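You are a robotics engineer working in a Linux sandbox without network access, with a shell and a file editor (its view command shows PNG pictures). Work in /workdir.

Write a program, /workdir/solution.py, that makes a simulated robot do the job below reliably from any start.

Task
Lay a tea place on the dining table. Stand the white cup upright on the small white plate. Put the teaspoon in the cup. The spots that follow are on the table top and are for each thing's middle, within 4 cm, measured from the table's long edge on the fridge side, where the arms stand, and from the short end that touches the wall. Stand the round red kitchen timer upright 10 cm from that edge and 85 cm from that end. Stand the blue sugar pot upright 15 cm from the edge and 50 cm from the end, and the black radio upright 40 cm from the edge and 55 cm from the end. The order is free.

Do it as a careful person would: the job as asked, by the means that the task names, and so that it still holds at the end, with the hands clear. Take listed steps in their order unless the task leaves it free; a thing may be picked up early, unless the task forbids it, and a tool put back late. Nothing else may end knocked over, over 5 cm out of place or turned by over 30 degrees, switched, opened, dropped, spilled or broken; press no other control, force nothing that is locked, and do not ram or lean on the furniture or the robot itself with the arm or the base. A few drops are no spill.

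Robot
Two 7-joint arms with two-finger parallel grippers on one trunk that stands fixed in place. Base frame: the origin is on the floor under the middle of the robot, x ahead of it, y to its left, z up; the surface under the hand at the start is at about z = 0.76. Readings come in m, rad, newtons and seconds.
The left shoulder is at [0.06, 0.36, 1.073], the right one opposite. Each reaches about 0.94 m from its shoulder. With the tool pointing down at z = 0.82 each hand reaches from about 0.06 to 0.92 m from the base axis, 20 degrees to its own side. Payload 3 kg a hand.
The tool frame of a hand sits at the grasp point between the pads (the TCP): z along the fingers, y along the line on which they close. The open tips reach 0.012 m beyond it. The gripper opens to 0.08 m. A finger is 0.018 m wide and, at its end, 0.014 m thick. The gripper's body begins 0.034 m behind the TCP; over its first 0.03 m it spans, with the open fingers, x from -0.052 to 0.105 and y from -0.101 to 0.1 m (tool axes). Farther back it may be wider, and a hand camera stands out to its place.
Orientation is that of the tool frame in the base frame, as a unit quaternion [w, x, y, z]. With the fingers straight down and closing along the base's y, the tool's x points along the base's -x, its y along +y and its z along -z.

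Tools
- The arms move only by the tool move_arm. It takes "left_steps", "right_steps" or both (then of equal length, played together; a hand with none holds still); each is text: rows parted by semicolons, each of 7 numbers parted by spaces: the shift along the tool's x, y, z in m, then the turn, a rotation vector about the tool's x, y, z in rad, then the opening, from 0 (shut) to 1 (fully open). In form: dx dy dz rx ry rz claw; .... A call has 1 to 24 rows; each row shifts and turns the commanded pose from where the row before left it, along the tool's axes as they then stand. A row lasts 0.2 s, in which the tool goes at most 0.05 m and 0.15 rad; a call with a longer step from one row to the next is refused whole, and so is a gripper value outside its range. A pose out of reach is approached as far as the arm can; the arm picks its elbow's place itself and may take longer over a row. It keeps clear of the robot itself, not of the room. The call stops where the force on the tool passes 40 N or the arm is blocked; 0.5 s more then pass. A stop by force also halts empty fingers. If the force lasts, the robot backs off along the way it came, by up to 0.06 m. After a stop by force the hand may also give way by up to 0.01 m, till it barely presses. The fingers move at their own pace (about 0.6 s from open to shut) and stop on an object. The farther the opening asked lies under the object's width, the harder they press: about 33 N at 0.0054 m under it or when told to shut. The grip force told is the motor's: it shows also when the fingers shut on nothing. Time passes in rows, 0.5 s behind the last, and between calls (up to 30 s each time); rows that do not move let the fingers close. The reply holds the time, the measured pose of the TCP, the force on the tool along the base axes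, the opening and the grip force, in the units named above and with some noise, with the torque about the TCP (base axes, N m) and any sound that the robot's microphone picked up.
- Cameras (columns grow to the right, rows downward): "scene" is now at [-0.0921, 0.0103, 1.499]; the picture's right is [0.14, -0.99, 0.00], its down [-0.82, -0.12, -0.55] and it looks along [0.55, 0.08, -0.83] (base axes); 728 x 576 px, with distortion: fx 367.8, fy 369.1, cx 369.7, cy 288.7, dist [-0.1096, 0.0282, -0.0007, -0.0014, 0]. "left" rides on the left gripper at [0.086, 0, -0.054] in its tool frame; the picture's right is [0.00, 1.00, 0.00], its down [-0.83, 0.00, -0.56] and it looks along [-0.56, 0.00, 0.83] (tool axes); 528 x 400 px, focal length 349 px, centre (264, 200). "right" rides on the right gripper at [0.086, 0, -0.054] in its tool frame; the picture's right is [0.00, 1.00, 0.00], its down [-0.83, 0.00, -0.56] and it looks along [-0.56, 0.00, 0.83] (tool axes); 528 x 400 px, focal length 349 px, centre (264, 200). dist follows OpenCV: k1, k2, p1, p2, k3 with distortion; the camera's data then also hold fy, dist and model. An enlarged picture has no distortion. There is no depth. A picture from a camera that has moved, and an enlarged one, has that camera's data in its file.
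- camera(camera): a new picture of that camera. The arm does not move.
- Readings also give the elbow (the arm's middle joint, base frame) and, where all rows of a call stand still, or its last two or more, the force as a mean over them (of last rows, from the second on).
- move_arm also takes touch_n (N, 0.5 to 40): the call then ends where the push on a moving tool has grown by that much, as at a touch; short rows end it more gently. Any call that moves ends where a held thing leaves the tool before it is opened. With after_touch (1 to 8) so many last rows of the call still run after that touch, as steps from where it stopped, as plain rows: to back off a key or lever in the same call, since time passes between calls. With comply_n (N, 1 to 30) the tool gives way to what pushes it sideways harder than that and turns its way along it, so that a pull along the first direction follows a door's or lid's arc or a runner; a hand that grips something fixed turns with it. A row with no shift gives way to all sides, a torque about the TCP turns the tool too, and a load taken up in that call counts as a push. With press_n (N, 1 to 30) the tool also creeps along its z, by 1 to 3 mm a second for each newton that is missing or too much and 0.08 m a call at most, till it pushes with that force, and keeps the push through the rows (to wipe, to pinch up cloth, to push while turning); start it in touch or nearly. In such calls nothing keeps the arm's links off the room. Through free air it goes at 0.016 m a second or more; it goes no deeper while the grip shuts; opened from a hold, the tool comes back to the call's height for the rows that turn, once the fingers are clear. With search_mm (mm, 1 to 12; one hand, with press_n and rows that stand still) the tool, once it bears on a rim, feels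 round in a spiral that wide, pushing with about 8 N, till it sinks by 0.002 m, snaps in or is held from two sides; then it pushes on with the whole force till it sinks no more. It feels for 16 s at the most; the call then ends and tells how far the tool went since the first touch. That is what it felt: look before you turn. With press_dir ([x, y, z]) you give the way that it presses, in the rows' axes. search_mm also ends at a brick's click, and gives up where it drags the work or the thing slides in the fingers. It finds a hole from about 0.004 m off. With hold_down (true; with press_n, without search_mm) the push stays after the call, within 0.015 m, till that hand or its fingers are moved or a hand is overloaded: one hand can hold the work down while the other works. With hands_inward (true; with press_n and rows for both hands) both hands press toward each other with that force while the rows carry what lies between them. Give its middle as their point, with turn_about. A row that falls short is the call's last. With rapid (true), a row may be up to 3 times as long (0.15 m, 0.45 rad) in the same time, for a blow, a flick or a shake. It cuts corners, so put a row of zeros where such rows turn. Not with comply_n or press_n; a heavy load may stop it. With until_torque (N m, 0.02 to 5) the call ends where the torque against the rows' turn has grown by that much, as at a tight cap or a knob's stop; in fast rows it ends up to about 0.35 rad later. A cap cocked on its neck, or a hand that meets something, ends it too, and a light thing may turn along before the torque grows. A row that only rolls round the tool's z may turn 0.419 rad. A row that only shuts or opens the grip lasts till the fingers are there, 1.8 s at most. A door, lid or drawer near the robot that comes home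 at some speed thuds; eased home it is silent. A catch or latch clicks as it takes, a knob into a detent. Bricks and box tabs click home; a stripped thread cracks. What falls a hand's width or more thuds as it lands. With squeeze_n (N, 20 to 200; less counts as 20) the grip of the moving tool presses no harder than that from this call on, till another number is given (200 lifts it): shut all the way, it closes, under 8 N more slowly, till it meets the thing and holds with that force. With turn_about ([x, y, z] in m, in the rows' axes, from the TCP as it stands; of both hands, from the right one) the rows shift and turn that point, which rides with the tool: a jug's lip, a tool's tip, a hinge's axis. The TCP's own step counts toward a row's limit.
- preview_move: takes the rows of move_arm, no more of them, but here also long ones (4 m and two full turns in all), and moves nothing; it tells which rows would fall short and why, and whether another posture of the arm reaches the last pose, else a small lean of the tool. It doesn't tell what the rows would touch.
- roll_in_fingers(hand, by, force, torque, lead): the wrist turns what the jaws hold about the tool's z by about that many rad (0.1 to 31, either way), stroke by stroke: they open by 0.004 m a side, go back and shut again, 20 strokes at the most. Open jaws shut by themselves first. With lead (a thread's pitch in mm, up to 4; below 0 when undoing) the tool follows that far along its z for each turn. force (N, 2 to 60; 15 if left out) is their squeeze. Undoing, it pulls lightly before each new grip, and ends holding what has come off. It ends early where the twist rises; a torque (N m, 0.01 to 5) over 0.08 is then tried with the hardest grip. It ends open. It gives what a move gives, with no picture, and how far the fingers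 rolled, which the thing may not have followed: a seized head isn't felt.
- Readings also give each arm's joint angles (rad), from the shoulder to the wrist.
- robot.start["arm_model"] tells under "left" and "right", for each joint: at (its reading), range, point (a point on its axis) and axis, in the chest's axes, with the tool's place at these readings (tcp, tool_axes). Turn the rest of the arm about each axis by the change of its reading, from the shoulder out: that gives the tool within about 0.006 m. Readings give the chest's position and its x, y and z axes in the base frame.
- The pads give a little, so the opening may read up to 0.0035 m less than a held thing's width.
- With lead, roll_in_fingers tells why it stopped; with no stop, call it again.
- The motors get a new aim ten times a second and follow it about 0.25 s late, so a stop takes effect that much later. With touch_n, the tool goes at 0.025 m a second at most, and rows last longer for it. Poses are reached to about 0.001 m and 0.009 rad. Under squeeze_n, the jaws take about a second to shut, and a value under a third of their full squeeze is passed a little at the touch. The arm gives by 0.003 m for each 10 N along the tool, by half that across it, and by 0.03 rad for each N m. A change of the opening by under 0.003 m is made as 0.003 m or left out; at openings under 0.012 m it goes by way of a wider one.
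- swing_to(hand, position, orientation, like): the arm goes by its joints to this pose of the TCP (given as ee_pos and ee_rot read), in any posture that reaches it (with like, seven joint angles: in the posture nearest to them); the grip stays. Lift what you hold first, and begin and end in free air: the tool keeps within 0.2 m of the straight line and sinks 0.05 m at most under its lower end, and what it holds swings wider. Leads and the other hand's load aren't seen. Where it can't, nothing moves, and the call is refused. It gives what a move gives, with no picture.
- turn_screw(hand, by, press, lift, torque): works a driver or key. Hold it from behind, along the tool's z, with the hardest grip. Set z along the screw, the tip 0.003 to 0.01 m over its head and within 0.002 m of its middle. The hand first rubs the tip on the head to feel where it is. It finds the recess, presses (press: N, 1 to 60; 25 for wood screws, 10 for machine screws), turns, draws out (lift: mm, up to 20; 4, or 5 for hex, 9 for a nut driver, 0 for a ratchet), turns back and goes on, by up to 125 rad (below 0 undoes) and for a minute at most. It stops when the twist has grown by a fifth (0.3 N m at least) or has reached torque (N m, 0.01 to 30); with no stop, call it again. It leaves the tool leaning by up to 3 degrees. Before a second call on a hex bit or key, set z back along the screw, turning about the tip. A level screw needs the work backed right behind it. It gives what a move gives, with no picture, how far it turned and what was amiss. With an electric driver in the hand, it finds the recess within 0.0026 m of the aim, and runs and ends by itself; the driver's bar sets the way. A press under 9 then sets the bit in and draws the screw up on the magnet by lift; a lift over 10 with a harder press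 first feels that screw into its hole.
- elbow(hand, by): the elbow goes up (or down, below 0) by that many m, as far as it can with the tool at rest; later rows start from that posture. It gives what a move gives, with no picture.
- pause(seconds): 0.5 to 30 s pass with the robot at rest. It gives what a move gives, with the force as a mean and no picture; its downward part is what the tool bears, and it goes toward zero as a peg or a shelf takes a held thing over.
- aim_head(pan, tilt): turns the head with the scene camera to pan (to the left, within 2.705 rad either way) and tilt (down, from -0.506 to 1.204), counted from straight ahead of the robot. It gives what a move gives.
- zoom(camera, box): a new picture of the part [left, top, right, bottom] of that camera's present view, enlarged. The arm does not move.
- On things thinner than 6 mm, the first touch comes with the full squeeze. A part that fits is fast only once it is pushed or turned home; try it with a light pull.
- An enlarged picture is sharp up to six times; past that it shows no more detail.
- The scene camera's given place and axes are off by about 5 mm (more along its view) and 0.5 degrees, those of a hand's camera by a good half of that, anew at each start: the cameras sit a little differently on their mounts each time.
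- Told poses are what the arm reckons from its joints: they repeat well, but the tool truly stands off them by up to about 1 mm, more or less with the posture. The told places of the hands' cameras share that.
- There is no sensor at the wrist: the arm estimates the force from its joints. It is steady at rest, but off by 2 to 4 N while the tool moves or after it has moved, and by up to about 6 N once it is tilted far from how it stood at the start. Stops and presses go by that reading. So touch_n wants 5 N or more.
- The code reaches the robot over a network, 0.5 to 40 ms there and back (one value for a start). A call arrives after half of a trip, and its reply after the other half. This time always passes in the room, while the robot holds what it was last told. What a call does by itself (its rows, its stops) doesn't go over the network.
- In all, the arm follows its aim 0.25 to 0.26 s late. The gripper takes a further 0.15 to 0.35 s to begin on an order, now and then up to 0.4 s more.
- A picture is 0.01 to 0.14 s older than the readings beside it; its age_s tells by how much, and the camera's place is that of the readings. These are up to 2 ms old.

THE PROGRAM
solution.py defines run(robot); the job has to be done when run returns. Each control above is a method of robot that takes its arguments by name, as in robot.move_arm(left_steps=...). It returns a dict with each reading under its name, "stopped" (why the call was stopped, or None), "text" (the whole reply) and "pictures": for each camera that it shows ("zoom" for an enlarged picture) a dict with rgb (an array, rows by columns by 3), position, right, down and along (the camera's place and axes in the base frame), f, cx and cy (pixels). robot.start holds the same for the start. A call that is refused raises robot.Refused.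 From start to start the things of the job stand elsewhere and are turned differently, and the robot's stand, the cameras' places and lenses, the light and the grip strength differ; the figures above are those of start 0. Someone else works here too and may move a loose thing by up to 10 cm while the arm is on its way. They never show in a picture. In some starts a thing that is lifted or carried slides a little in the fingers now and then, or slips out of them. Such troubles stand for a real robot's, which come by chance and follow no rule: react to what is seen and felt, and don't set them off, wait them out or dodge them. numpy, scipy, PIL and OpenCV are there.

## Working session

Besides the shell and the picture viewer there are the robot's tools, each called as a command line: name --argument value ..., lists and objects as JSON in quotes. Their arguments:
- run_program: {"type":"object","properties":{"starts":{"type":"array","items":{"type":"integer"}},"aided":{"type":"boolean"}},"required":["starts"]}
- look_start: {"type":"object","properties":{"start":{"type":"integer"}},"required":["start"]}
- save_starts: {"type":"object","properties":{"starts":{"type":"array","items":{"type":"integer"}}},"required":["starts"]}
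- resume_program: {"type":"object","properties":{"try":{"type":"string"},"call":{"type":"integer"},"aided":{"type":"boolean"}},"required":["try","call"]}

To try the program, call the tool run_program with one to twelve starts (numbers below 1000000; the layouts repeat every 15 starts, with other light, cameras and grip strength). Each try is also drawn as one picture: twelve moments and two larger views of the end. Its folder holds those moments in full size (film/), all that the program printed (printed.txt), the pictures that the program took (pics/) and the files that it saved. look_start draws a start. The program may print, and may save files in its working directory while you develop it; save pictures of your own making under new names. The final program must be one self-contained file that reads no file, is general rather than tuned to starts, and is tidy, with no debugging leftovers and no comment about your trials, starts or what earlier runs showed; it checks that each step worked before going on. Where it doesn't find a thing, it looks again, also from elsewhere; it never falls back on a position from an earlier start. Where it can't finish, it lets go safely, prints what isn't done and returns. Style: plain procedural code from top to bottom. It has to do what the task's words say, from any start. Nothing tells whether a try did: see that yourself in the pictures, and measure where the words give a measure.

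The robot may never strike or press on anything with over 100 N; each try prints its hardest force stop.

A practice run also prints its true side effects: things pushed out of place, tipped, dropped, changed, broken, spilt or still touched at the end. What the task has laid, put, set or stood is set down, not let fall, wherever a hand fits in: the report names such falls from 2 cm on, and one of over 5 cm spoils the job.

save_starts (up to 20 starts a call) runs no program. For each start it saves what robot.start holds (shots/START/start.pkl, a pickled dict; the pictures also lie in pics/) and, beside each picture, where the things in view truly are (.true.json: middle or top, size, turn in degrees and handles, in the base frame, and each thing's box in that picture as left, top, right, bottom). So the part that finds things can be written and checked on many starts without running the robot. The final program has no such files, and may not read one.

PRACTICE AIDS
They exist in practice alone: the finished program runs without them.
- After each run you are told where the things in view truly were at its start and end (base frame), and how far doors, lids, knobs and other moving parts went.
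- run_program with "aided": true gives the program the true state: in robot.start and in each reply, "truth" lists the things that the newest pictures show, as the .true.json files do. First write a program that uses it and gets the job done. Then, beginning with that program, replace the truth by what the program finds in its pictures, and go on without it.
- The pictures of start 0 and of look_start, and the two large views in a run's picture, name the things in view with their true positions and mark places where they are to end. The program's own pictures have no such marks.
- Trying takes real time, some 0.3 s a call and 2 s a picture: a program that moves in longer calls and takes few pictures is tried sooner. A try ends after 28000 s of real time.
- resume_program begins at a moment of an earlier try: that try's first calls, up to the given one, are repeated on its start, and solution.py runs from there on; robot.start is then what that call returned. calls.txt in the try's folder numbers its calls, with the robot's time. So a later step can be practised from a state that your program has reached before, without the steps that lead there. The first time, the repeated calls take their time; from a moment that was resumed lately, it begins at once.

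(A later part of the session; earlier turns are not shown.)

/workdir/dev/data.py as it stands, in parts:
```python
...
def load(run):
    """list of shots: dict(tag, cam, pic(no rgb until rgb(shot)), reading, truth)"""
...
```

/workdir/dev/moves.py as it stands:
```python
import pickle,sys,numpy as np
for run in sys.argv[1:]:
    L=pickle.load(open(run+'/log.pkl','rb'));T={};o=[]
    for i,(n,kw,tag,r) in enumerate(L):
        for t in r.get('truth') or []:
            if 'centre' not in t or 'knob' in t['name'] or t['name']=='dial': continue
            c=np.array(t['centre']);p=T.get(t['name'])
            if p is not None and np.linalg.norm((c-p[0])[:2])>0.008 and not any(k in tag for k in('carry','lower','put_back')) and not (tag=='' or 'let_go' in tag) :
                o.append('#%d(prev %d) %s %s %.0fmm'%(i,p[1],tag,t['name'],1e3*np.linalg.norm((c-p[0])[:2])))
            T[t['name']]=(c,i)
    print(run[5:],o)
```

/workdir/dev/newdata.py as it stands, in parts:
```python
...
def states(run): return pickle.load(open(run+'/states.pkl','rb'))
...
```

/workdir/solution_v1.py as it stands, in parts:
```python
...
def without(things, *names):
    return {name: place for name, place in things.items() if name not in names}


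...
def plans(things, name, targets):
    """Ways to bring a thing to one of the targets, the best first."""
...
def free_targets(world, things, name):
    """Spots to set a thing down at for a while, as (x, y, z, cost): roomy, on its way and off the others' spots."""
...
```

run_program --starts '[112,113,114,115,116,117,118,119,120,121,122,123]' --aided true

```text
start 112: the program ran to its end; ended at 284 s after 159 calls; force stops 0; side effects: none; picture: runs/019_start112/film.png
truly, at the start (base frame, m): tea cup middle [0.462, -0.327, 0.795], turned 118.0 degrees; dessert plate middle [0.556, 0.016, 0.772], turned 91.0 degrees; teaspoon middle [0.625, 0.314, 0.764], turned 40.0 degrees; kitchen timer middle [0.771, 0.426, 0.777], turned 65.0 degrees; dining table top [0.715, -0.205, 0.76], turned 90.0 degrees; sugar pot middle [0.434, 0.266, 0.803], turned -152.0 degrees; radio middle [0.803, -0.089, 0.856], turned 108.0 degrees; recipe file middle [0.5, 0.52, 0.915], turned 98.0 degrees; dial middle [0.771, 0.426, 0.808], turned to 0.0 degrees (shut 0.0, open 355.0); radio tuning knob middle [0.821, 0.021, 0.816], turned to 0.0 degrees (shut 0.0, open 270.0)
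truly, at the end (base frame, m): tea cup middle [0.544, 0.031, 0.799], turned 131.0 degrees; dessert plate middle [0.556, 0.016, 0.772], turned 91.0 degrees; teaspoon middle [0.495, 0.14, 0.764], turned 59.0 degrees; kitchen timer middle [0.433, -0.139, 0.777], turned 65.0 degrees; dining table top [0.715, -0.205, 0.76], turned 90.0 degrees; sugar pot middle [0.434, 0.266, 0.803], turned -152.0 degrees; radio middle [0.732, 0.159, 0.856], turned 123.0 degrees; recipe file middle [0.5, 0.52, 0.915], turned 98.0 degrees
truly, parts that move: dial turns from 0 (shut) to 355 (open) degrees: 0 at the start, 0 to 0.1 on the way, 0.1 at the end; radio tuning knob turns from 0 (shut) to 270 (open) degrees: 0 at the start, 0 to 0 on the way, 0 at the end
Things are not as planned at the cup; looking again.
The spoon has slipped out of the fingers.
Not done: pot, spoon
moves 5 scans 3 moved 0 back 0 cpu 166

start 113: the program ran to its end; ended at 482 s after 257 calls; force stops 0; side effects: none; picture: runs/019_start113/film.png
truly, at the start (base frame, m): tea cup middle [0.483, -0.339, 0.795], turned -127.0 degrees; dessert plate middle [0.637, -0.016, 0.772], turned -93.0 degrees; teaspoon middle [0.61, 0.239, 0.764], turned 90.0 degrees; kitchen timer middle [0.71, 0.365, 0.777], turned -135.0 degrees; dining table top [0.765, -0.155, 0.76], turned 90.0 degrees; sugar pot middle [0.488, 0.279, 0.803], turned 49.0 degrees; radio middle [0.768, -0.229, 0.856], turned -170.0 degrees; recipe file middle [0.55, 0.57, 0.915], turned 98.0 degrees; radio tuning knob middle [0.662, -0.196, 0.816], turned to 0.0 degrees (shut 0.0, open 270.0); radio volume knob middle [0.708, -0.188, 0.816], turned to 0.0 degrees (shut 0.0, open 270.0); dial middle [0.71,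 0.365, 0.808], turned to 0.0 degrees (shut 0.0, open 355.0)
truly, at the end (base frame, m): tea cup middle [0.618, -0.024, 0.8], turned -154.0 degrees; dessert plate middle [0.637, -0.016, 0.772], turned -93.0 degrees; teaspoon middle [0.65, -0.025, 0.826], turned 147.0 degrees; kitchen timer middle [0.482, -0.092, 0.777], turned -135.0 degrees; dining table top [0.765, -0.155, 0.76], turned 90.0 degrees; sugar pot middle [0.534, 0.257, 0.803], turned 43.0 degrees; radio middle [0.786, 0.209, 0.856], turned -96.0 degrees; recipe file middle [0.55, 0.57, 0.915], turned 98.0 degrees
truly, parts that move: radio tuning knob turns from 0 (shut) to 270 (open) degrees: 0 at the start, 0 to 0 on the way, 0 at the end; radio volume knob turns from 0 (shut) to 270 (open) degrees: 0 at the start, 0 to 0 on the way, 0 at the end; dial turns from 0 (shut) to 355 (open) degrees: 0 at the start, 0 to 0.2 on the way, 0.2 at the end
Things are not as planned at the cup; looking again.
The tea place is laid.
moves 7 scans 6 moved 0 back 0 cpu 252

start 114: the program ran to its end; ended at 488 s after 296 calls; force stops 0; side effects: none; picture: runs/019_start114/film.png
truly, at the start (base frame, m): tea cup middle [0.512, -0.144, 0.795], turned -8.0 degrees; dessert plate middle [0.797, -0.049, 0.772], turned 174.0 degrees; teaspoon middle [0.557, 0.212, 0.764], turned 165.0 degrees; kitchen timer middle [0.69, 0.362, 0.777], turned 57.0 degrees; dining table top [0.765, -0.155, 0.76], turned 90.0 degrees; sugar pot middle [0.51, 0.41, 0.803], turned 80.0 degrees; radio middle [0.759, -0.293, 0.856], turned -164.0 degrees; radio volume knob middle [0.695, -0.258, 0.816], turned to 0.0 degrees (shut 0.0, open 270.0); radio tuning knob middle [0.65, -0.271, 0.816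], turned to 0.0 degrees (shut 0.0, open 270.0); dial middle [0.69, 0.362, 0.808], turned to 0.0 degrees (shut 0.0, open 355.0); recipe file middle [0.55, 0.57, 0.915], turned 98.0 degrees
truly, at the end (base frame, m): tea cup middle [0.818, -0.054, 0.8], turned -13.0 degrees; dessert plate middle [0.799, -0.049, 0.772], turned 173.0 degrees; teaspoon middle [0.814, -0.06, 0.826], turned 143.0 degrees; kitchen timer middle [0.484, -0.09, 0.777], turned 48.0 degrees; dining table top [0.765, -0.155, 0.76], turned 90.0 degrees; sugar pot middle [0.537, 0.259, 0.803], turned 93.0 degrees; radio middle [0.79, 0.211, 0.856], turned -105.0 degrees; recipe file middle [0.55, 0.57, 0.915], turned 98.0 degrees
truly, parts that move: radio volume knob turns from 0 (shut) to 270 (open) degrees: 0 at the start, 0 to 0 on the way, 0 at the end; radio tuning knob turns from 0 (shut) to 270 (open) degrees: 0 at the start, 0 to 0 on the way, 0 at the end; dial turns from 0 (shut) to 355 (open) degrees: 0 at the start, 0 to 3.2 on the way, 1 at the end
The pot has slid in the fingers or has no clear way; putting it back.
The tea place is laid.
moves 8 scans 6 moved 0 back 1 cpu 198

start 115: the program ran to its end; ended at 382 s after 222 calls; force stops 0; side effects: none; picture: runs/019_start115/film.png
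truly, at the start (base frame, m): tea cup middle [0.46, -0.176, 0.795], turned -39.0 degrees; dessert plate middle [0.457, 0.0, 0.772], turned -79.0 degrees; teaspoon middle [0.644, 0.374, 0.764], turned -153.0 degrees; kitchen timer middle [0.488, 0.154, 0.777], turned -164.0 degrees; sugar pot middle [0.439, 0.331, 0.803], turned 94.0 degrees; radio middle [0.681, -0.285, 0.856], turned -81.0 degrees; dial middle [0.488, 0.154, 0.808], turned to 0.0 degrees (shut 0.0, open 355.0); recipe file middle [0.5, 0.52, 0.915], turned 98.0 degrees; radio volume knob middle [0.639, -0.345, 0.816], turned to 0.0 degrees (shut 0.0, open 270.0); radio tuning knob middle [0.646, -0.391, 0.816], turned to 0.0 degrees (shut 0.0, open 270.0)
truly, at the end (base frame, m): tea cup middle [0.471, -0.011, 0.799], turned -40.0 degrees; dessert plate middle [0.457, 0.0, 0.772], turned -79.0 degrees; teaspoon middle [0.446, 0.014, 0.825], turned -49.0 degrees; kitchen timer middle [0.435, -0.143, 0.777], turned -102.0 degrees; dining table top [0.715, -0.205, 0.76], turned 90.0 degrees; sugar pot middle [0.486, 0.208, 0.803], turned 93.0 degrees; radio middle [0.74, 0.163, 0.856], turned -59.0 degrees; recipe file middle [0.5, 0.52, 0.915], turned 98.0 degrees
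truly, parts that move: dial turns from 0 (shut) to 355 (open) degrees: 0 at the start, 0 to 0.5 on the way, 0.5 at the end; radio volume knob turns from 0 (shut) to 270 (open) degrees: 0 at the start, 0 to 0 on the way, 0 at the end; radio tuning knob turns from 0 (shut) to 270 (open) degrees: 0 at the start, 0 to 0 on the way, 0 at the end
The radio has slipped out of the fingers.
The tea place is laid.
moves 7 scans 3 moved 0 back 0 cpu 192

start 116: the program ran to its end; ended at 301 s after 177 calls; force stops 0; side effects: none; picture: runs/019_start116/film.png
truly, at the start (base frame, m): tea cup middle [0.506, -0.279, 0.795], turned 151.0 degrees; dessert plate middle [0.544, -0.04, 0.772], turned -101.0 degrees; teaspoon middle [0.398, 0.086, 0.764], turned -101.0 degrees; kitchen timer middle [0.58, 0.359, 0.777], turned 65.0 degrees; dining table top [0.715, -0.255, 0.76], turned 90.0 degrees; sugar pot middle [0.431, 0.28, 0.803], turned 110.0 degrees; radio middle [0.892, -0.248, 0.856], turned 178.0 degrees; recipe file middle [0.5, 0.47, 0.915], turned 98.0 degrees; dial middle [0.58, 0.359, 0.808], turned to 0.0 degrees (shut 0.0, open 355.0); radio tuning knob middle [0.795, -0.193, 0.816], turned to 0.0 degrees (shut 0.0, open 270.0); radio volume knob middle [0.841, -0.194, 0.816], turned to 0.0 degrees (shut 0.0, open 270.0)
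truly, at the end (base frame, m): tea cup middle [0.528, -0.032, 0.8], turned 151.0 degrees; dessert plate middle [0.544, -0.04, 0.772], turned -101.0 degrees; teaspoon middle [0.528, -0.047, 0.826], turned 18.0 degrees; kitchen timer middle [0.436, -0.192, 0.777], turned -69.0 degrees; dining table top [0.715, -0.255, 0.76], turned 90.0 degrees; sugar pot middle [0.488, 0.158, 0.803], turned 103.0 degrees; radio middle [0.739, 0.108, 0.856], turned -167.0 degrees; recipe file middle [0.5, 0.47, 0.915], turned 98.0 degrees
truly, parts that move: dial turns from 0 (shut) to 355 (open) degrees: 0 at the start, 0 to 0 on the way, 0 at the end; radio tuning knob turns from 0 (shut) to 270 (open) degrees: 0 at the start, 0 to 0 on the way, 0 at the end; radio volume knob turns from 0 (shut) to 270 (open) degrees: 0 at the start, 0 to 0 on the way, 0 at the end
Things are not as planned at the radio; looking again.
The tea place is laid.
moves 6 scans 2 moved 0 back 0 cpu 151

start 117: the program ran to its end; ended at 314 s after 188 calls; force stops 0; side effects: none; picture: runs/019_start117/film.png
truly, at the start (base frame, m): tea cup middle [0.339, -0.247, 0.795], turned -121.0 degrees; dessert plate middle [0.408, 0.013, 0.772], turned 99.0 degrees; teaspoon middle [0.51, 0.189, 0.764], turned 90.0 degrees; kitchen timer middle [0.559, 0.342, 0.777], turned -97.0 degrees; dining table top [0.665, -0.205, 0.76], turned 90.0 degrees; sugar pot middle [0.377, 0.234, 0.803], turned -114.0 degrees; radio middle [0.787, -0.169, 0.856], turned 96.0 degrees; dial middle [0.559, 0.342, 0.808], turned to 0.0 degrees (shut 0.0, open 355.0); recipe file middle [0.45, 0.52, 0.915], turned 98.0 degrees; radio tuning knob middle [0.828, -0.066, 0.816], turned to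 0.0 degrees (shut 0.0, open 270.0)
truly, at the end (base frame, m): tea cup middle [0.399, -0.004, 0.8], turned -117.0 degrees; dessert plate middle [0.408, 0.012, 0.772], turned 99.0 degrees; teaspoon middle [0.395, 0.001, 0.826], turned 44.0 degrees; kitchen timer middle [0.386, -0.141, 0.777], turned -20.0 degrees; dining table top [0.665, -0.205, 0.76], turned 90.0 degrees; sugar pot middle [0.436, 0.21, 0.803], turned -123.0 degrees; radio middle [0.684, 0.158, 0.856], turned 126.0 degrees; recipe file middle [0.45, 0.52, 0.915], turned 98.0 degrees
truly, parts that move: dial turns from 0 (shut) to 355 (open) degrees: 0 at the start, 0 to 0 on the way, 0 at the end; radio tuning knob turns from 0 (shut) to 270 (open) degrees: 0 at the start, 0 to 0 on the way, 0 at the end
Things are not as planned at the timer; looking again.
The tea place is laid.
moves 6 scans 3 moved 0 back 0 cpu 154

start 118: the program ran to its end; ended at 390 s after 231 calls; force stops 0; side effects: none; picture: runs/019_start118/film.png
truly, at the start (base frame, m): tea cup middle [0.424, -0.392, 0.795], turned -11.0 degrees; dessert plate middle [0.598, -0.078, 0.772], turned 111.0 degrees; teaspoon middle [0.613, 0.11, 0.764], turned -179.0 degrees; kitchen timer middle [0.576, 0.285, 0.777], turned 108.0 degrees; dining table top [0.715, -0.255, 0.76], turned 90.0 degrees; sugar pot middle [0.436, 0.294, 0.803], turned 104.0 degrees; radio middle [0.84, -0.274, 0.856], turned 53.0 degrees; dial middle [0.576, 0.285, 0.808], turned to 0.0 degrees (shut 0.0, open 355.0); recipe file middle [0.5, 0.47, 0.915], turned 98.0 degrees
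truly, at the end (base frame, m): tea cup middle [0.617, -0.083, 0.8], turned -12.0 degrees; dessert plate middle [0.599, -0.078, 0.772], turned 111.0 degrees; teaspoon middle [0.611, -0.091, 0.826], turned 138.0 degrees; kitchen timer middle [0.434, -0.192, 0.777], turned 106.0 degrees; dining table top [0.715, -0.255, 0.76], turned 90.0 degrees; sugar pot middle [0.486, 0.159, 0.803], turned 111.0 degrees; radio middle [0.729, 0.104, 0.856], turned 113.0 degrees; recipe file middle [0.5, 0.47, 0.915], turned 98.0 degrees
truly, parts that move: dial turns from 0 (shut) to 355 (open) degrees: 0 at the start, 0 to 0.4 on the way, 0.3 at the end
Things are not as planned at the timer; looking again.
The tea place is laid.
moves 7 scans 4 moved 0 back 0 cpu 171

start 119: the program ran to its end; ended at 323 s after 201 calls; force stops 0; side effects: none; picture: runs/019_start119/film.png
truly, at the start (base frame, m): tea cup middle [0.77, 0.05, 0.795], turned 60.0 degrees; dessert plate middle [0.537, 0.046, 0.772], turned 175.0 degrees; teaspoon middle [0.447, 0.322, 0.764], turned 100.0 degrees; kitchen timer middle [0.786, 0.374, 0.777], turned 152.0 degrees; dining table top [0.765, -0.155, 0.76], turned 90.0 degrees; sugar pot middle [0.609, 0.427, 0.803], turned 97.0 degrees; radio middle [0.812, -0.116, 0.856], turned -7.0 degrees; recipe file middle [0.55, 0.57, 0.915], turned 98.0 degrees; dial middle [0.786, 0.374, 0.808], turned to 0.0 degrees (shut 0.0, open 355.0); radio volume knob middle [0.858, -0.173, 0.816], turned to 0.0 degrees (shut 0.0, open 270.0); radio tuning knob middle [0.905, -0.178, 0.816], turned to 0.0 degrees (shut 0.0, open 270.0)
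truly, at the end (base frame, m): tea cup middle [0.545, 0.063, 0.8], turned 60.0 degrees; dessert plate middle [0.537, 0.047, 0.772], turned 175.0 degrees; teaspoon middle [0.55, 0.037, 0.826], turned 146.0 degrees; kitchen timer middle [0.486, -0.09, 0.777], turned 151.0 degrees; dining table top [0.765, -0.155, 0.76], turned 90.0 degrees; sugar pot middle [0.537, 0.257, 0.803], turned 99.0 degrees; radio middle [0.785, 0.215, 0.856], turned 23.0 degrees; recipe file middle [0.55, 0.57, 0.915], turned 98.0 degrees
truly, parts that move: dial turns from 0 (shut) to 355 (open) degrees: 0 at the start, 0 to 0 on the way, 0 at the end; radio volume knob turns from 0 (shut) to 270 (open) degrees: 0 at the start, 0 to 0 on the way, 0 at the end; radio tuning knob turns from 0 (shut) to 270 (open) degrees: 0 at the start, 0 to 0 on the way, 0 at the end
Things are not as planned at the cup; looking again.
Things are not as planned at the pot; looking again.
The tea place is laid.
moves 7 scans 3 moved 1 back 0 cpu 156

start 120: the program ran to its end; ended at 256 s after 160 calls; force stops 0; side effects: none; picture: runs/019_start120/film.png
truly, at the start (base frame, m): tea cup middle [0.45, -0.373, 0.795], turned 161.0 degrees; dessert plate middle [0.638, -0.139, 0.772], turned 91.0 degrees; teaspoon middle [0.56, 0.189, 0.764], turned 90.0 degrees; kitchen timer middle [0.661, 0.421, 0.777], turned 178.0 degrees; dining table top [0.715, -0.205, 0.76], turned 90.0 degrees; sugar pot middle [0.43, 0.25, 0.803], turned -170.0 degrees; radio middle [0.84, -0.289, 0.856], turned 121.0 degrees; recipe file middle [0.5, 0.52, 0.915], turned 98.0 degrees; dial middle [0.661, 0.421, 0.808], turned to 0.0 degrees (shut 0.0, open 355.0); radio tuning knob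 middle [0.833, -0.178, 0.816], turned to 0.0 degrees (shut 0.0, open 270.0)
truly, at the end (base frame, m): tea cup middle [0.622, -0.132, 0.8], turned 160.0 degrees; dessert plate middle [0.638, -0.139, 0.772], turned 91.0 degrees; teaspoon middle [0.651, -0.151, 0.826], turned 133.0 degrees; kitchen timer middle [0.437, -0.145, 0.777], turned 147.0 degrees; dining table top [0.715, -0.205, 0.76], turned 90.0 degrees; sugar pot middle [0.484, 0.208, 0.803], turned -174.0 degrees; radio middle [0.737, 0.156, 0.856], turned 137.0 degrees; recipe file middle [0.5, 0.52, 0.915], turned 98.0 degrees
truly, parts that move: dial turns from 0 (shut) to 355 (open) degrees: 0 at the start, 0 to 0.1 on the way, 0 at the end; radio tuning knob turns from 0 (shut) to 270 (open) degrees: 0 at the start, 0 to 0 on the way, 0 at the end
The tea place is laid.
moves 5 scans 2 moved 0 back 0 cpu 148

start 121: the program ran to its end; ended at 320 s after 190 calls; force stops 0; side effects: none; picture: runs/019_start121/film.png
truly, at the start (base frame, m): tea cup middle [0.437, -0.385, 0.795], turned -113.0 degrees; dessert plate middle [0.426, -0.052, 0.772], turned -10.0 degrees; teaspoon middle [0.715, 0.317, 0.764], turned -15.0 degrees; kitchen timer middle [0.65, 0.23, 0.777], turned 90.0 degrees; dining table top [0.715, -0.255, 0.76], turned 90.0 degrees; sugar pot middle [0.453, 0.237, 0.803], turned -9.0 degrees; radio middle [0.733, -0.207, 0.856], turned -100.0 degrees; recipe file middle [0.5, 0.47, 0.915], turned 98.0 degrees; dial middle [0.65, 0.23, 0.808], turned to 0.0 degrees (shut 0.0, open 355.0); radio tuning knob middle [0.665, -0.295, 0.816], turned to 0.0 degrees (shut 0.0, open 270.0); radio volume knob middle [0.673, -0.249, 0.816], turned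 to 0.0 degrees (shut 0.0, open 270.0)
truly, at the end (base frame, m): tea cup middle [0.418, -0.071, 0.8], turned -113.0 degrees; dessert plate middle [0.426, -0.052, 0.772], turned -10.0 degrees; teaspoon middle [0.413, -0.041, 0.825], turned -44.0 degrees; kitchen timer middle [0.436, -0.192, 0.777], turned 75.0 degrees; dining table top [0.715, -0.255, 0.76], turned 90.0 degrees; sugar pot middle [0.482, 0.156, 0.803], turned -12.0 degrees; radio middle [0.737, 0.11, 0.856], turned -85.0 degrees; recipe file middle [0.5, 0.47, 0.915], turned 98.0 degrees
truly, parts that move: dial turns from 0 (shut) to 355 (open) degrees: 0 at the start, 0 to 0 on the way, 0 at the end; radio tuning knob turns from 0 (shut) to 270 (open) degrees: 0 at the start, 0 to 0 on the way, 0 at the end; radio volume knob turns from 0 (shut) to 270 (open) degrees: 0 at the start, 0 to 0 on the way, 0 at the end
Things are not as planned at the timer; looking again.
The tea place is laid.
moves 6 scans 3 moved 0 back 0 cpu 160

start 122: the program ran to its end; ended at 313 s after 186 calls; force stops 0; side effects: none; picture: runs/019_start122/film.png
truly, at the start (base frame, m): tea cup middle [0.426, -0.322, 0.795], turned -100.0 degrees; dessert plate middle [0.49, 0.02, 0.772], turned 90.0 degrees; teaspoon middle [0.558, 0.38, 0.764], turned 10.0 degrees; kitchen timer middle [0.822, 0.343, 0.777], turned -52.0 degrees; dining table top [0.665, -0.205, 0.76], turned 90.0 degrees; sugar pot middle [0.364, 0.299, 0.803], turned -110.0 degrees; radio middle [0.843, -0.087, 0.856], turned -7.0 degrees; recipe file middle [0.45, 0.52, 0.915], turned 98.0 degrees; radio volume knob middle [0.887, -0.145, 0.816], turned to 0.0 degrees (shut 0.0, open 270.0); radio tuning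 knob middle [0.934, -0.151, 0.816], turned to 0.0 degrees (shut 0.0, open 270.0); dial middle [0.822, 0.343, 0.808], turned to 0.0 degrees (shut 0.0, open 355.0)
truly, at the end (base frame, m): tea cup middle [0.489, 0.001, 0.799], turned -95.0 degrees; dessert plate middle [0.49, 0.02, 0.772], turned 90.0 degrees; teaspoon middle [0.476, 0.03, 0.825], turned -33.0 degrees; kitchen timer middle [0.386, -0.142, 0.777], turned -53.0 degrees; dining table top [0.665, -0.205, 0.76], turned 90.0 degrees; sugar pot middle [0.438, 0.21, 0.803], turned -119.0 degrees; radio middle [0.687, 0.165, 0.856], turned 7.0 degrees; recipe file middle [0.45, 0.52, 0.915], turned 98.0 degrees
truly, parts that move: radio volume knob turns from 0 (shut) to 270 (open) degrees: 0 at the start, 0 to 0 on the way, 0 at the end; radio tuning knob turns from 0 (shut) to 270 (open) degrees: 0 at the start, 0 to 0 on the way, 0 at the end; dial turns from 0 (shut) to 355 (open) degrees: 0 at the start, 0 to 0 on the way, 0 at the end
Things are not as planned at the cup; looking again.
The tea place is laid.
moves 6 scans 3 moved 0 back 0 cpu 153

start 123: the program ran to its end; ended at 272 s after 163 calls; force stops 0; side effects: none; picture: runs/019_start123/film.png
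truly, at the start (base frame, m): tea cup middle [0.467, -0.288, 0.795], turned -48.0 degrees; dessert plate middle [0.374, -0.05, 0.772], turned 162.0 degrees; teaspoon middle [0.54, -0.009, 0.764], turned -65.0 degrees; kitchen timer middle [0.528, 0.283, 0.777], turned -179.0 degrees; dining table top [0.665, -0.255, 0.76], turned 90.0 degrees; sugar pot middle [0.374, 0.298, 0.803], turned 17.0 degrees; radio middle [0.865, -0.209, 0.856], turned 4.0 degrees; recipe file middle [0.45, 0.47, 0.915], turned 98.0 degrees; dial middle [0.528, 0.283, 0.808], turned to 0.0 degrees (shut 0.0, open 355.0)
truly, at the end (base frame, m): tea cup middle [0.387, -0.064, 0.8], turned -48.0 degrees; dessert plate middle [0.375, -0.051, 0.772], turned 161.0 degrees; teaspoon middle [0.363, -0.037, 0.825], turned -53.0 degrees; kitchen timer middle [0.385, -0.192, 0.777], turned 121.0 degrees; dining table top [0.665, -0.255, 0.76], turned 90.0 degrees; sugar pot middle [0.434, 0.159, 0.803], turned 24.0 degrees; radio middle [0.684, 0.116, 0.856], turned 33.0 degrees; recipe file middle [0.45, 0.47, 0.915], turned 98.0 degrees
truly, parts that move: dial turns from 0 (shut) to 355 (open) degrees: 0 at the start, 0 to 0 on the way, 0 at the end
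The tea place is laid.
moves 5 scans 2 moved 0 back 0 cpu 146
```

```bash
cd /workdir && python dev/moves.py runs/019_start1*; grep -E "PLAN|UNSURE|MOVED|reach_for|carry|PUT BACK|search|STOP|FAILED|NO$|anywhere" runs/019_start112/out.txt | tail -22 | cut -c1-190; for s in 113 116 117 118 119 121 122; do echo == $s; grep -B3 "reach_for False" runs/019_start$s/out.txt | cut -c1-170; done
```

```text
019_start112 ['#54(prev 53) reach_for tea cup 60mm']
019_start113 ['#109(prev 108) reach_for tea cup 84mm']
019_start114 []
019_start115 []
019_start116 []
019_start117 ['#54(prev 53) reach_for kitchen timer 48mm']
019_start118 ['#30(prev 29) reach_for kitchen timer 61mm']
019_start119 ['#155(prev 154) reach_for/travel sugar pot 82mm']
019_start120 []
019_start121 ['#29(prev 28) reach_for kitchen timer 50mm']
019_start122 ['#77(prev 76) reach_for/travel tea cup 77mm']
019_start123 []
  88.0   #43 STOP stopped in row 7 (left hand): the force on the tool changed by as much as was asked; the commanded pose now li
  95.5 choose PLAN cup right cost 0.55 pick [ 0.47  -0.344  0.808 -1.117  0.     0.   ] put [ 0.556  0.015  0.813 -0.855  0.     0.   ] rise 0.045 
 103.7 reach_for False [0.4708, -0.3439, 0.8527] F[-0.3, 0.3, 2.7] gap 0.08 grip 0.0 
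 109.6   confirm cup UNSURE 
 141.5     fit_anywhere cup 0.50 [ 0.449 -0.407  0.76   2.025] err -1 -0 mm -2 deg 
 141.5   search ['cup'] unseen [] 
 141.5 choose PLAN cup right cost 0.54 pick [ 0.449 -0.407  0.808 -1.117  0.     0.   ] put [ 0.556  0.015  0.813 -0.855  0.     0.   ] rise 0.045 
 152.7 reach_for True [0.449, -0.4059, 0.8085] F[-1.1, 0.0, -0.1] gap 0.08 grip 0.0 (3s)
 163.4 carry True [0.5554, 0.0158, 0.8523] F[-1.4, 0.8, -1.3] gap 0.0637 grip 17.5 
 167.5   #95 STOP stopped in row 7 (right hand): the force on the tool changed by as much as was asked; the commanded pose now l
 175.6 choose PLAN spoon left cost 2.23 pick [ 0.602  0.295  0.774 -2.438  0.     0.2  ] put [ 0.54   0.002  0.868 -2.438  0.    -0.971] rise 0.025 
 187.4 reach_for True [0.6019, 0.2937, 0.7736] F[-1.7, -1.2, 3.6] gap 0.0291 grip 0.0 
 194.3   #114 STOP stopped in row 8 (left hand): the held thing left the tool; the commanded pose is now the measured one
 194.3 carry False [0.5658, 0.1768, 0.8896] F[0.4, 0.1, -0.2] gap 0.0 grip 19.2 
 201.7   confirm spoon UNSURE 
 232.5     fit_anywhere spoon 0.57 [0.495 0.139 0.76  1.041] err 0 -1 mm 1 deg (16s)
 232.5   search ['spoon'] unseen [] (16s)
 232.5 choose PLAN radio right cost 1.11 pick [ 0.803 -0.089  0.948  1.88  -0.45   0.   ] put [ 0.735  0.16   0.948  2.142 -0.45   0.   ] rise 0.025 (6s)
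 263.1 reach_for True [0.801, -0.0905, 0.947] F[0.0, 0.5, -1.3] gap 0.0394 grip 0.0 (3s)
 272.3 carry True [0.7363, 0.1609, 0.975] F[-2.1, -1.3, -12.0] gap 0.0118 grip 17.6 
 275.6   #153 STOP stopped in row 7 (right hand): the force on the tool changed by as much as was asked; the commanded pose now l
 283.6 choose NO PLAN (10s)
== 113
 205.8 choose PLAN cup right cost 0.44 pick [ 0.493 -0.324  0.808  0.908  0.     0.   ] put [ 0.637 -0.017  0.813  0.646  0.     0.   ] rise 0.045 
 226.6   fit_nearby #108 cup 0.49 [ 0.493 -0.324  0.76   4.049] d=0 err -2 -0 mm -1 deg 
 228.7   fit_in_place #110 cup 0.01 
 228.7 reach_for False [0.4928, -0.3238, 0.8526] F[0.9, -0.3, 1.1] gap 0.0798 grip 0.0 
== 116
 255.2 choose PLAN radio right cost 1.31 pick [ 0.891 -0.247  0.946 -0.034  0.    -0.3  ] put [ 0.735  0.109  0.946  0.49   0.    -0.3  ] rise 0.025 
 261.4   fit_nearby #147 radio 0.23 [ 0.889 -0.247  0.76  -0.028] d=1 err -3 1 mm -180 deg 
 264.5   fit_in_place #149 radio 0.15 
 264.5 reach_for False [0.8792, -0.2458, 0.9792] F[0.0, -0.7, 0.8] gap 0.0406 grip 0.0 
== 117
  96.7 choose PLAN timer left cost 0.13 pick [ 0.56   0.342  0.792 -0.785  0.     0.   ] put [ 0.385 -0.14   0.792 -0.785  0.     0.   ] rise 0.025 (4s)
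 105.4   fit_nearby #53 timer 0.34 [0.56  0.342 0.76  0.   ] d=1 err 1 0 mm 
 107.0   fit_in_place #55 timer 0.02 
 107.0 reach_for False [0.5595, 0.3419, 0.8416] F[-1.4, 0.4, 0.1] gap 0.0798 grip 0.1 
== 118
  35.7 choose PLAN timer left cost 1.13 pick [ 0.577  0.283  0.792 -3.142  0.     0.   ] put [ 0.434 -0.192  0.792 -3.142  0.     0.   ] rise 0.025 (7s)
  72.4   fit_nearby #29 timer 0.52 [0.575 0.283 0.76  0.   ] d=1 err -1 -2 mm 
  73.9   fit_in_place #31 timer 0.01 
  73.9 reach_for False [0.576, 0.2832, 0.8421] F[0.3, 0.6, -2.3] gap 0.0799 grip 0.0 
== 119
 107.0     fit_nearby #59 pot 0.30 [0.707 0.343 0.76  0.   ] d=129 err 98 -84 mm 
 107.0     fit_in_place #59 pot 0.20 
 107.0   has_moved pot MOVED 
 107.0 reach_for False [0.7616, 0.0341, 0.8092] F[-0.5, 0.4, -0.8] gap 0.0795 grip 0.1 
--
 243.0 survey open ('pot',) (19s)
 243.0 choose PLAN pot left cost 0.06 pick [ 0.576  0.371  0.824 -0.524  0.     0.   ] put [ 0.502  0.203  0.824 -0.524  0.     0.   ] rise 0.025 
 263.4   fit_nearby #157 pot 0.38 [0.628 0.347 0.76  0.   ] d=83 err -0 -0 mm 
 263.4 reach_for False [0.5736, 0.3735, 0.9137] F[0.4, -0.9, -0.3] gap 0.0403 grip 0.1 
== 121
  34.3 choose PLAN timer left cost 0.12 pick [ 0.649  0.23   0.792 -1.047  0.     0.   ] put [ 0.436 -0.191  0.792 -1.047  0.     0.   ] rise 0.025 (6s)
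  67.3   fit_nearby #28 timer 0.37 [0.649 0.229 0.76  0.   ] d=1 err -1 -1 mm 
  68.8   fit_in_place #30 timer 0.01 
  68.8 reach_for False [0.6495, 0.2289, 0.8413] F[0.3, -0.7, -0.5] gap 0.08 grip 0.0 
== 122
 130.0 survey open ('radio', 'cup', 'spoon') 
 130.0 choose PLAN cup right cost 0.45 pick [ 0.429 -0.302  0.808  1.396  0.     0.   ] put [0.491 0.02  0.813 1.396 0.    0.   ] rise 0.045 
 136.7   fit_nearby #79 cup 0.50 [ 0.491 -0.257  0.76   4.608] d=77 err -0 0 mm 0 deg 
 136.7 reach_for False [0.4303, -0.3029, 0.8987] F[-0.7, -0.1, -0.2] gap 0.0799 grip 0.1 
```

```bash
cd /workdir && ls runs/019_start112/pics | grep png | tail -12 | tr '\n' ' '
```

```text
155_right.png 158_right.png 164_right.png 165_zoom.png 167_right.png 169_right.png 170_zoom.png 171_zoom.png 176_right.png 177_zoom.png 185_zoom.png 186_zoom.png 
```

View /workdir/runs/019_start112/pics/185_zoom.png

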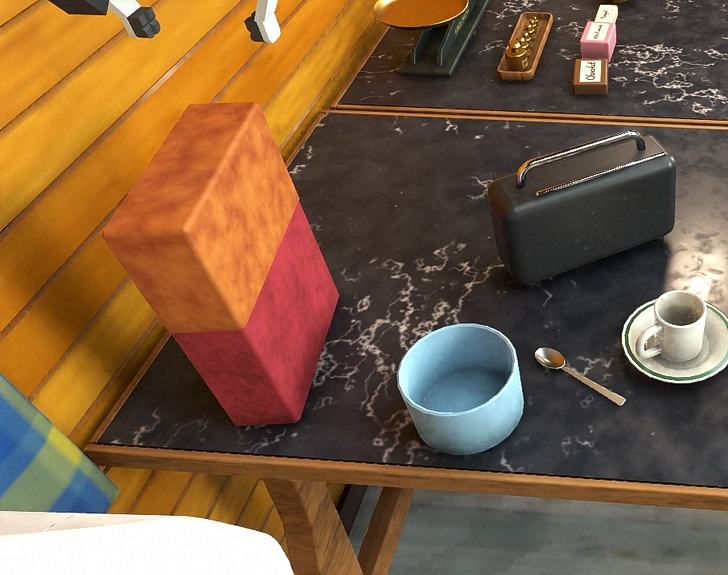

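```bash
cd /workdir && cat src/dev_exp_spoon.py src/dev_cupdrop.py dev/newdata.py; cat > dev/t112.py <<'E'
import pickle,sys
sys.path.insert(0,'.')
from solution_v1 import *
np.set_printoptions(precision=3,suppress=True,linewidth=200)
i,world,things,_=pickle.load(open('runs/019_start112/states.pkl','rb'))[-1]
print(i,things)
for drop in [(),('cup',),('pot',),('plate',),('radio',),('cup','pot')]:
    th=without(things,*drop)
    print(drop,len(plans(th,'spoon',free_targets(world,th,'spoon')[:6])))
E
python dev/t112.py
```

```text
NM={'tea cup':'cup','dessert plate':'plate','teaspoon':'spoon','kitchen timer':'timer','sugar pot':'pot','radio':'radio','recipe file':'file'}
TR={}
def upd(world,things):
    for t in world['reading'].get('truth') or []:
        if t['name'] in NM:
            n=NM[t['name']];y=np.radians(t['yaw']);p=np.array([*t['centre'][:2],t['foot_top_z'][0],y])
            if n=='cup': p[:3]-=0.0195*heading(y)
            if n=='file': p[3]-=np.pi/2
            TR[n]=t;things[n]=p
def show(world,h,name,*a):
    upd(world,{});r=world['reading'];x=TR[name];print(*a,r['clock'],r[h+'_ee_pos'],r[h+'_finger_gap'],x['centre'],x['yaw'],x['tilt'],x['foot_top_z'],(r['stopped'] or '')[28:50])
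def run(robot):
    np.set_printoptions(precision=3,suppress=True)
    world={'robot':robot,'reading':robot.start,'gap':{'left':0.08,'right':0.08},'failed':[],'unseen':[]}
    things={}
    for h in SIDE: park(world,{},h)
    robot.aim_head(pan=0.08,tilt=0.8);robot.camera(camera='scene');set_gap(world,'left',0.08);upd(world,things)
    world['table']=table=np.array([things['file'][0]-0.17,things['file'][1]+0.19,0.76,0]);things['wall']=np.array([*on_table(table,0.4,-0.05),0])
    for it in range(12):
        upd(world,things);n=[j for j in('timer','cup','spoon') if not is_done(world,things,j)][0]
        plan=job_plan(world,things,n)
        if plan is NO_PLAN: print('no plan');return
        h=plan['hand'];world['gap'][h]=OPEN_GAP[n]
        travel(world,things,h,backed_off(plan['pick'],HOVER));upd(world,things)
        if apart(holding(things[n],plan['grip']),plan['pick'])>0.005: print('moved');continue
        move(world,h,[plan['pick']],step=0.02)
        world['reading']=robot.move_arm(**{h+'_steps':'0 0 0 0 0 0 0'},squeeze_n=20);world['gap'][h]=0
        way=plan['carry'];ok=move(world,h,way[:1],step=0.015) and move(world,h,way[1:],step=0.025);show(world,h,n,n)
        if ok and n!='spoon':
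            move(world,h,[plan['put']],step=0.005,touch_n=6)
        if ok and n=='spoon':
            for k in range(10):
                ok=move(world,h,way[::-1] if k%2==0 else way,step=0.025)
                if not ok or k%2: show(world,h,n,k)
                if not ok: break
            if ok: move(world,h,way[::-1],step=0.025);move(world,h,[plan['pick']],step=0.005,touch_n=6)
        set_gap(world,h,OPEN_GAP[n]);move(world,h,[backed_off(tool_pose(world,h),0.08)],step=0.02);show(world,h,n,'let go')
        upd(world,things);park(world,things,h)
        if n=='spoon' and TR[n]['foot_top_z'][1]>0.775 or world['reading']['clock']>260: break
    robot.zoom(camera='scene',box=[300,250,500,410])

_drops=[(0.025,0),(0.045,1),(0.062,2),(0.08,3),(0.095,4),(0.055,5),(0.07,0)]
_lower=lower
def lower(world,plan):
    if plan['name']=='cup' and _drops and plan['place'][2]>TABLE_Z:
        d,k=_drops.pop(0);h=plan['hand'];p=tool_pose(world,h);p[2]=plan['put'][2]+0.04
        move(world,h,[p,shifted(p,d*heading(np.array(k*1.05)))],step=0.02);set_gap(world,h,0.08);move(world,h,[shifted(tool_pose(world,h),0.03*UP)])
        t=_T['cup'];_say('DROP',d,t[0],t[1]['tilt'],t[1]['foot_top_z'],'off',apart(t[0],_T['plate'][0]),_T['plate'][0]);print(_OUT[-1])
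        return False
    return _lower(world,plan)
JOBS=('cup',)
exec(open('/workdir/dev/env.py').read())
def shots(run):
    S=data.load(run); return {s['call']:s for s in S}
def states(run): return pickle.load(open(run+'/states.pkl','rb'))
def errs(run): return states(run)[0][1]['mount errors']
159 {'file': array([0.502, 0.521, 0.76 , 0.132]), 'wall': array([0.735, 0.76 , 0.76 , 0.   ]), 'plate': array([0.556, 0.016, 0.76 , 0.   ]), 'pot': array([0.434, 0.265, 0.76 , 0.   ]), 'timer': array([ 0.432, -0.14 ,  0.76 ,  0.   ]), 'cup': array([0.554, 0.016, 0.765, 2.286]), 'spoon': array([0.494, 0.139, 0.76 , 1.031]), 'radio': array([0.731, 0.158, 0.76 , 2.147])}
() 0
('cup',) 16
('pot',) 0
('plate',) 0
('radio',) 0
('cup', 'pot') 16
```

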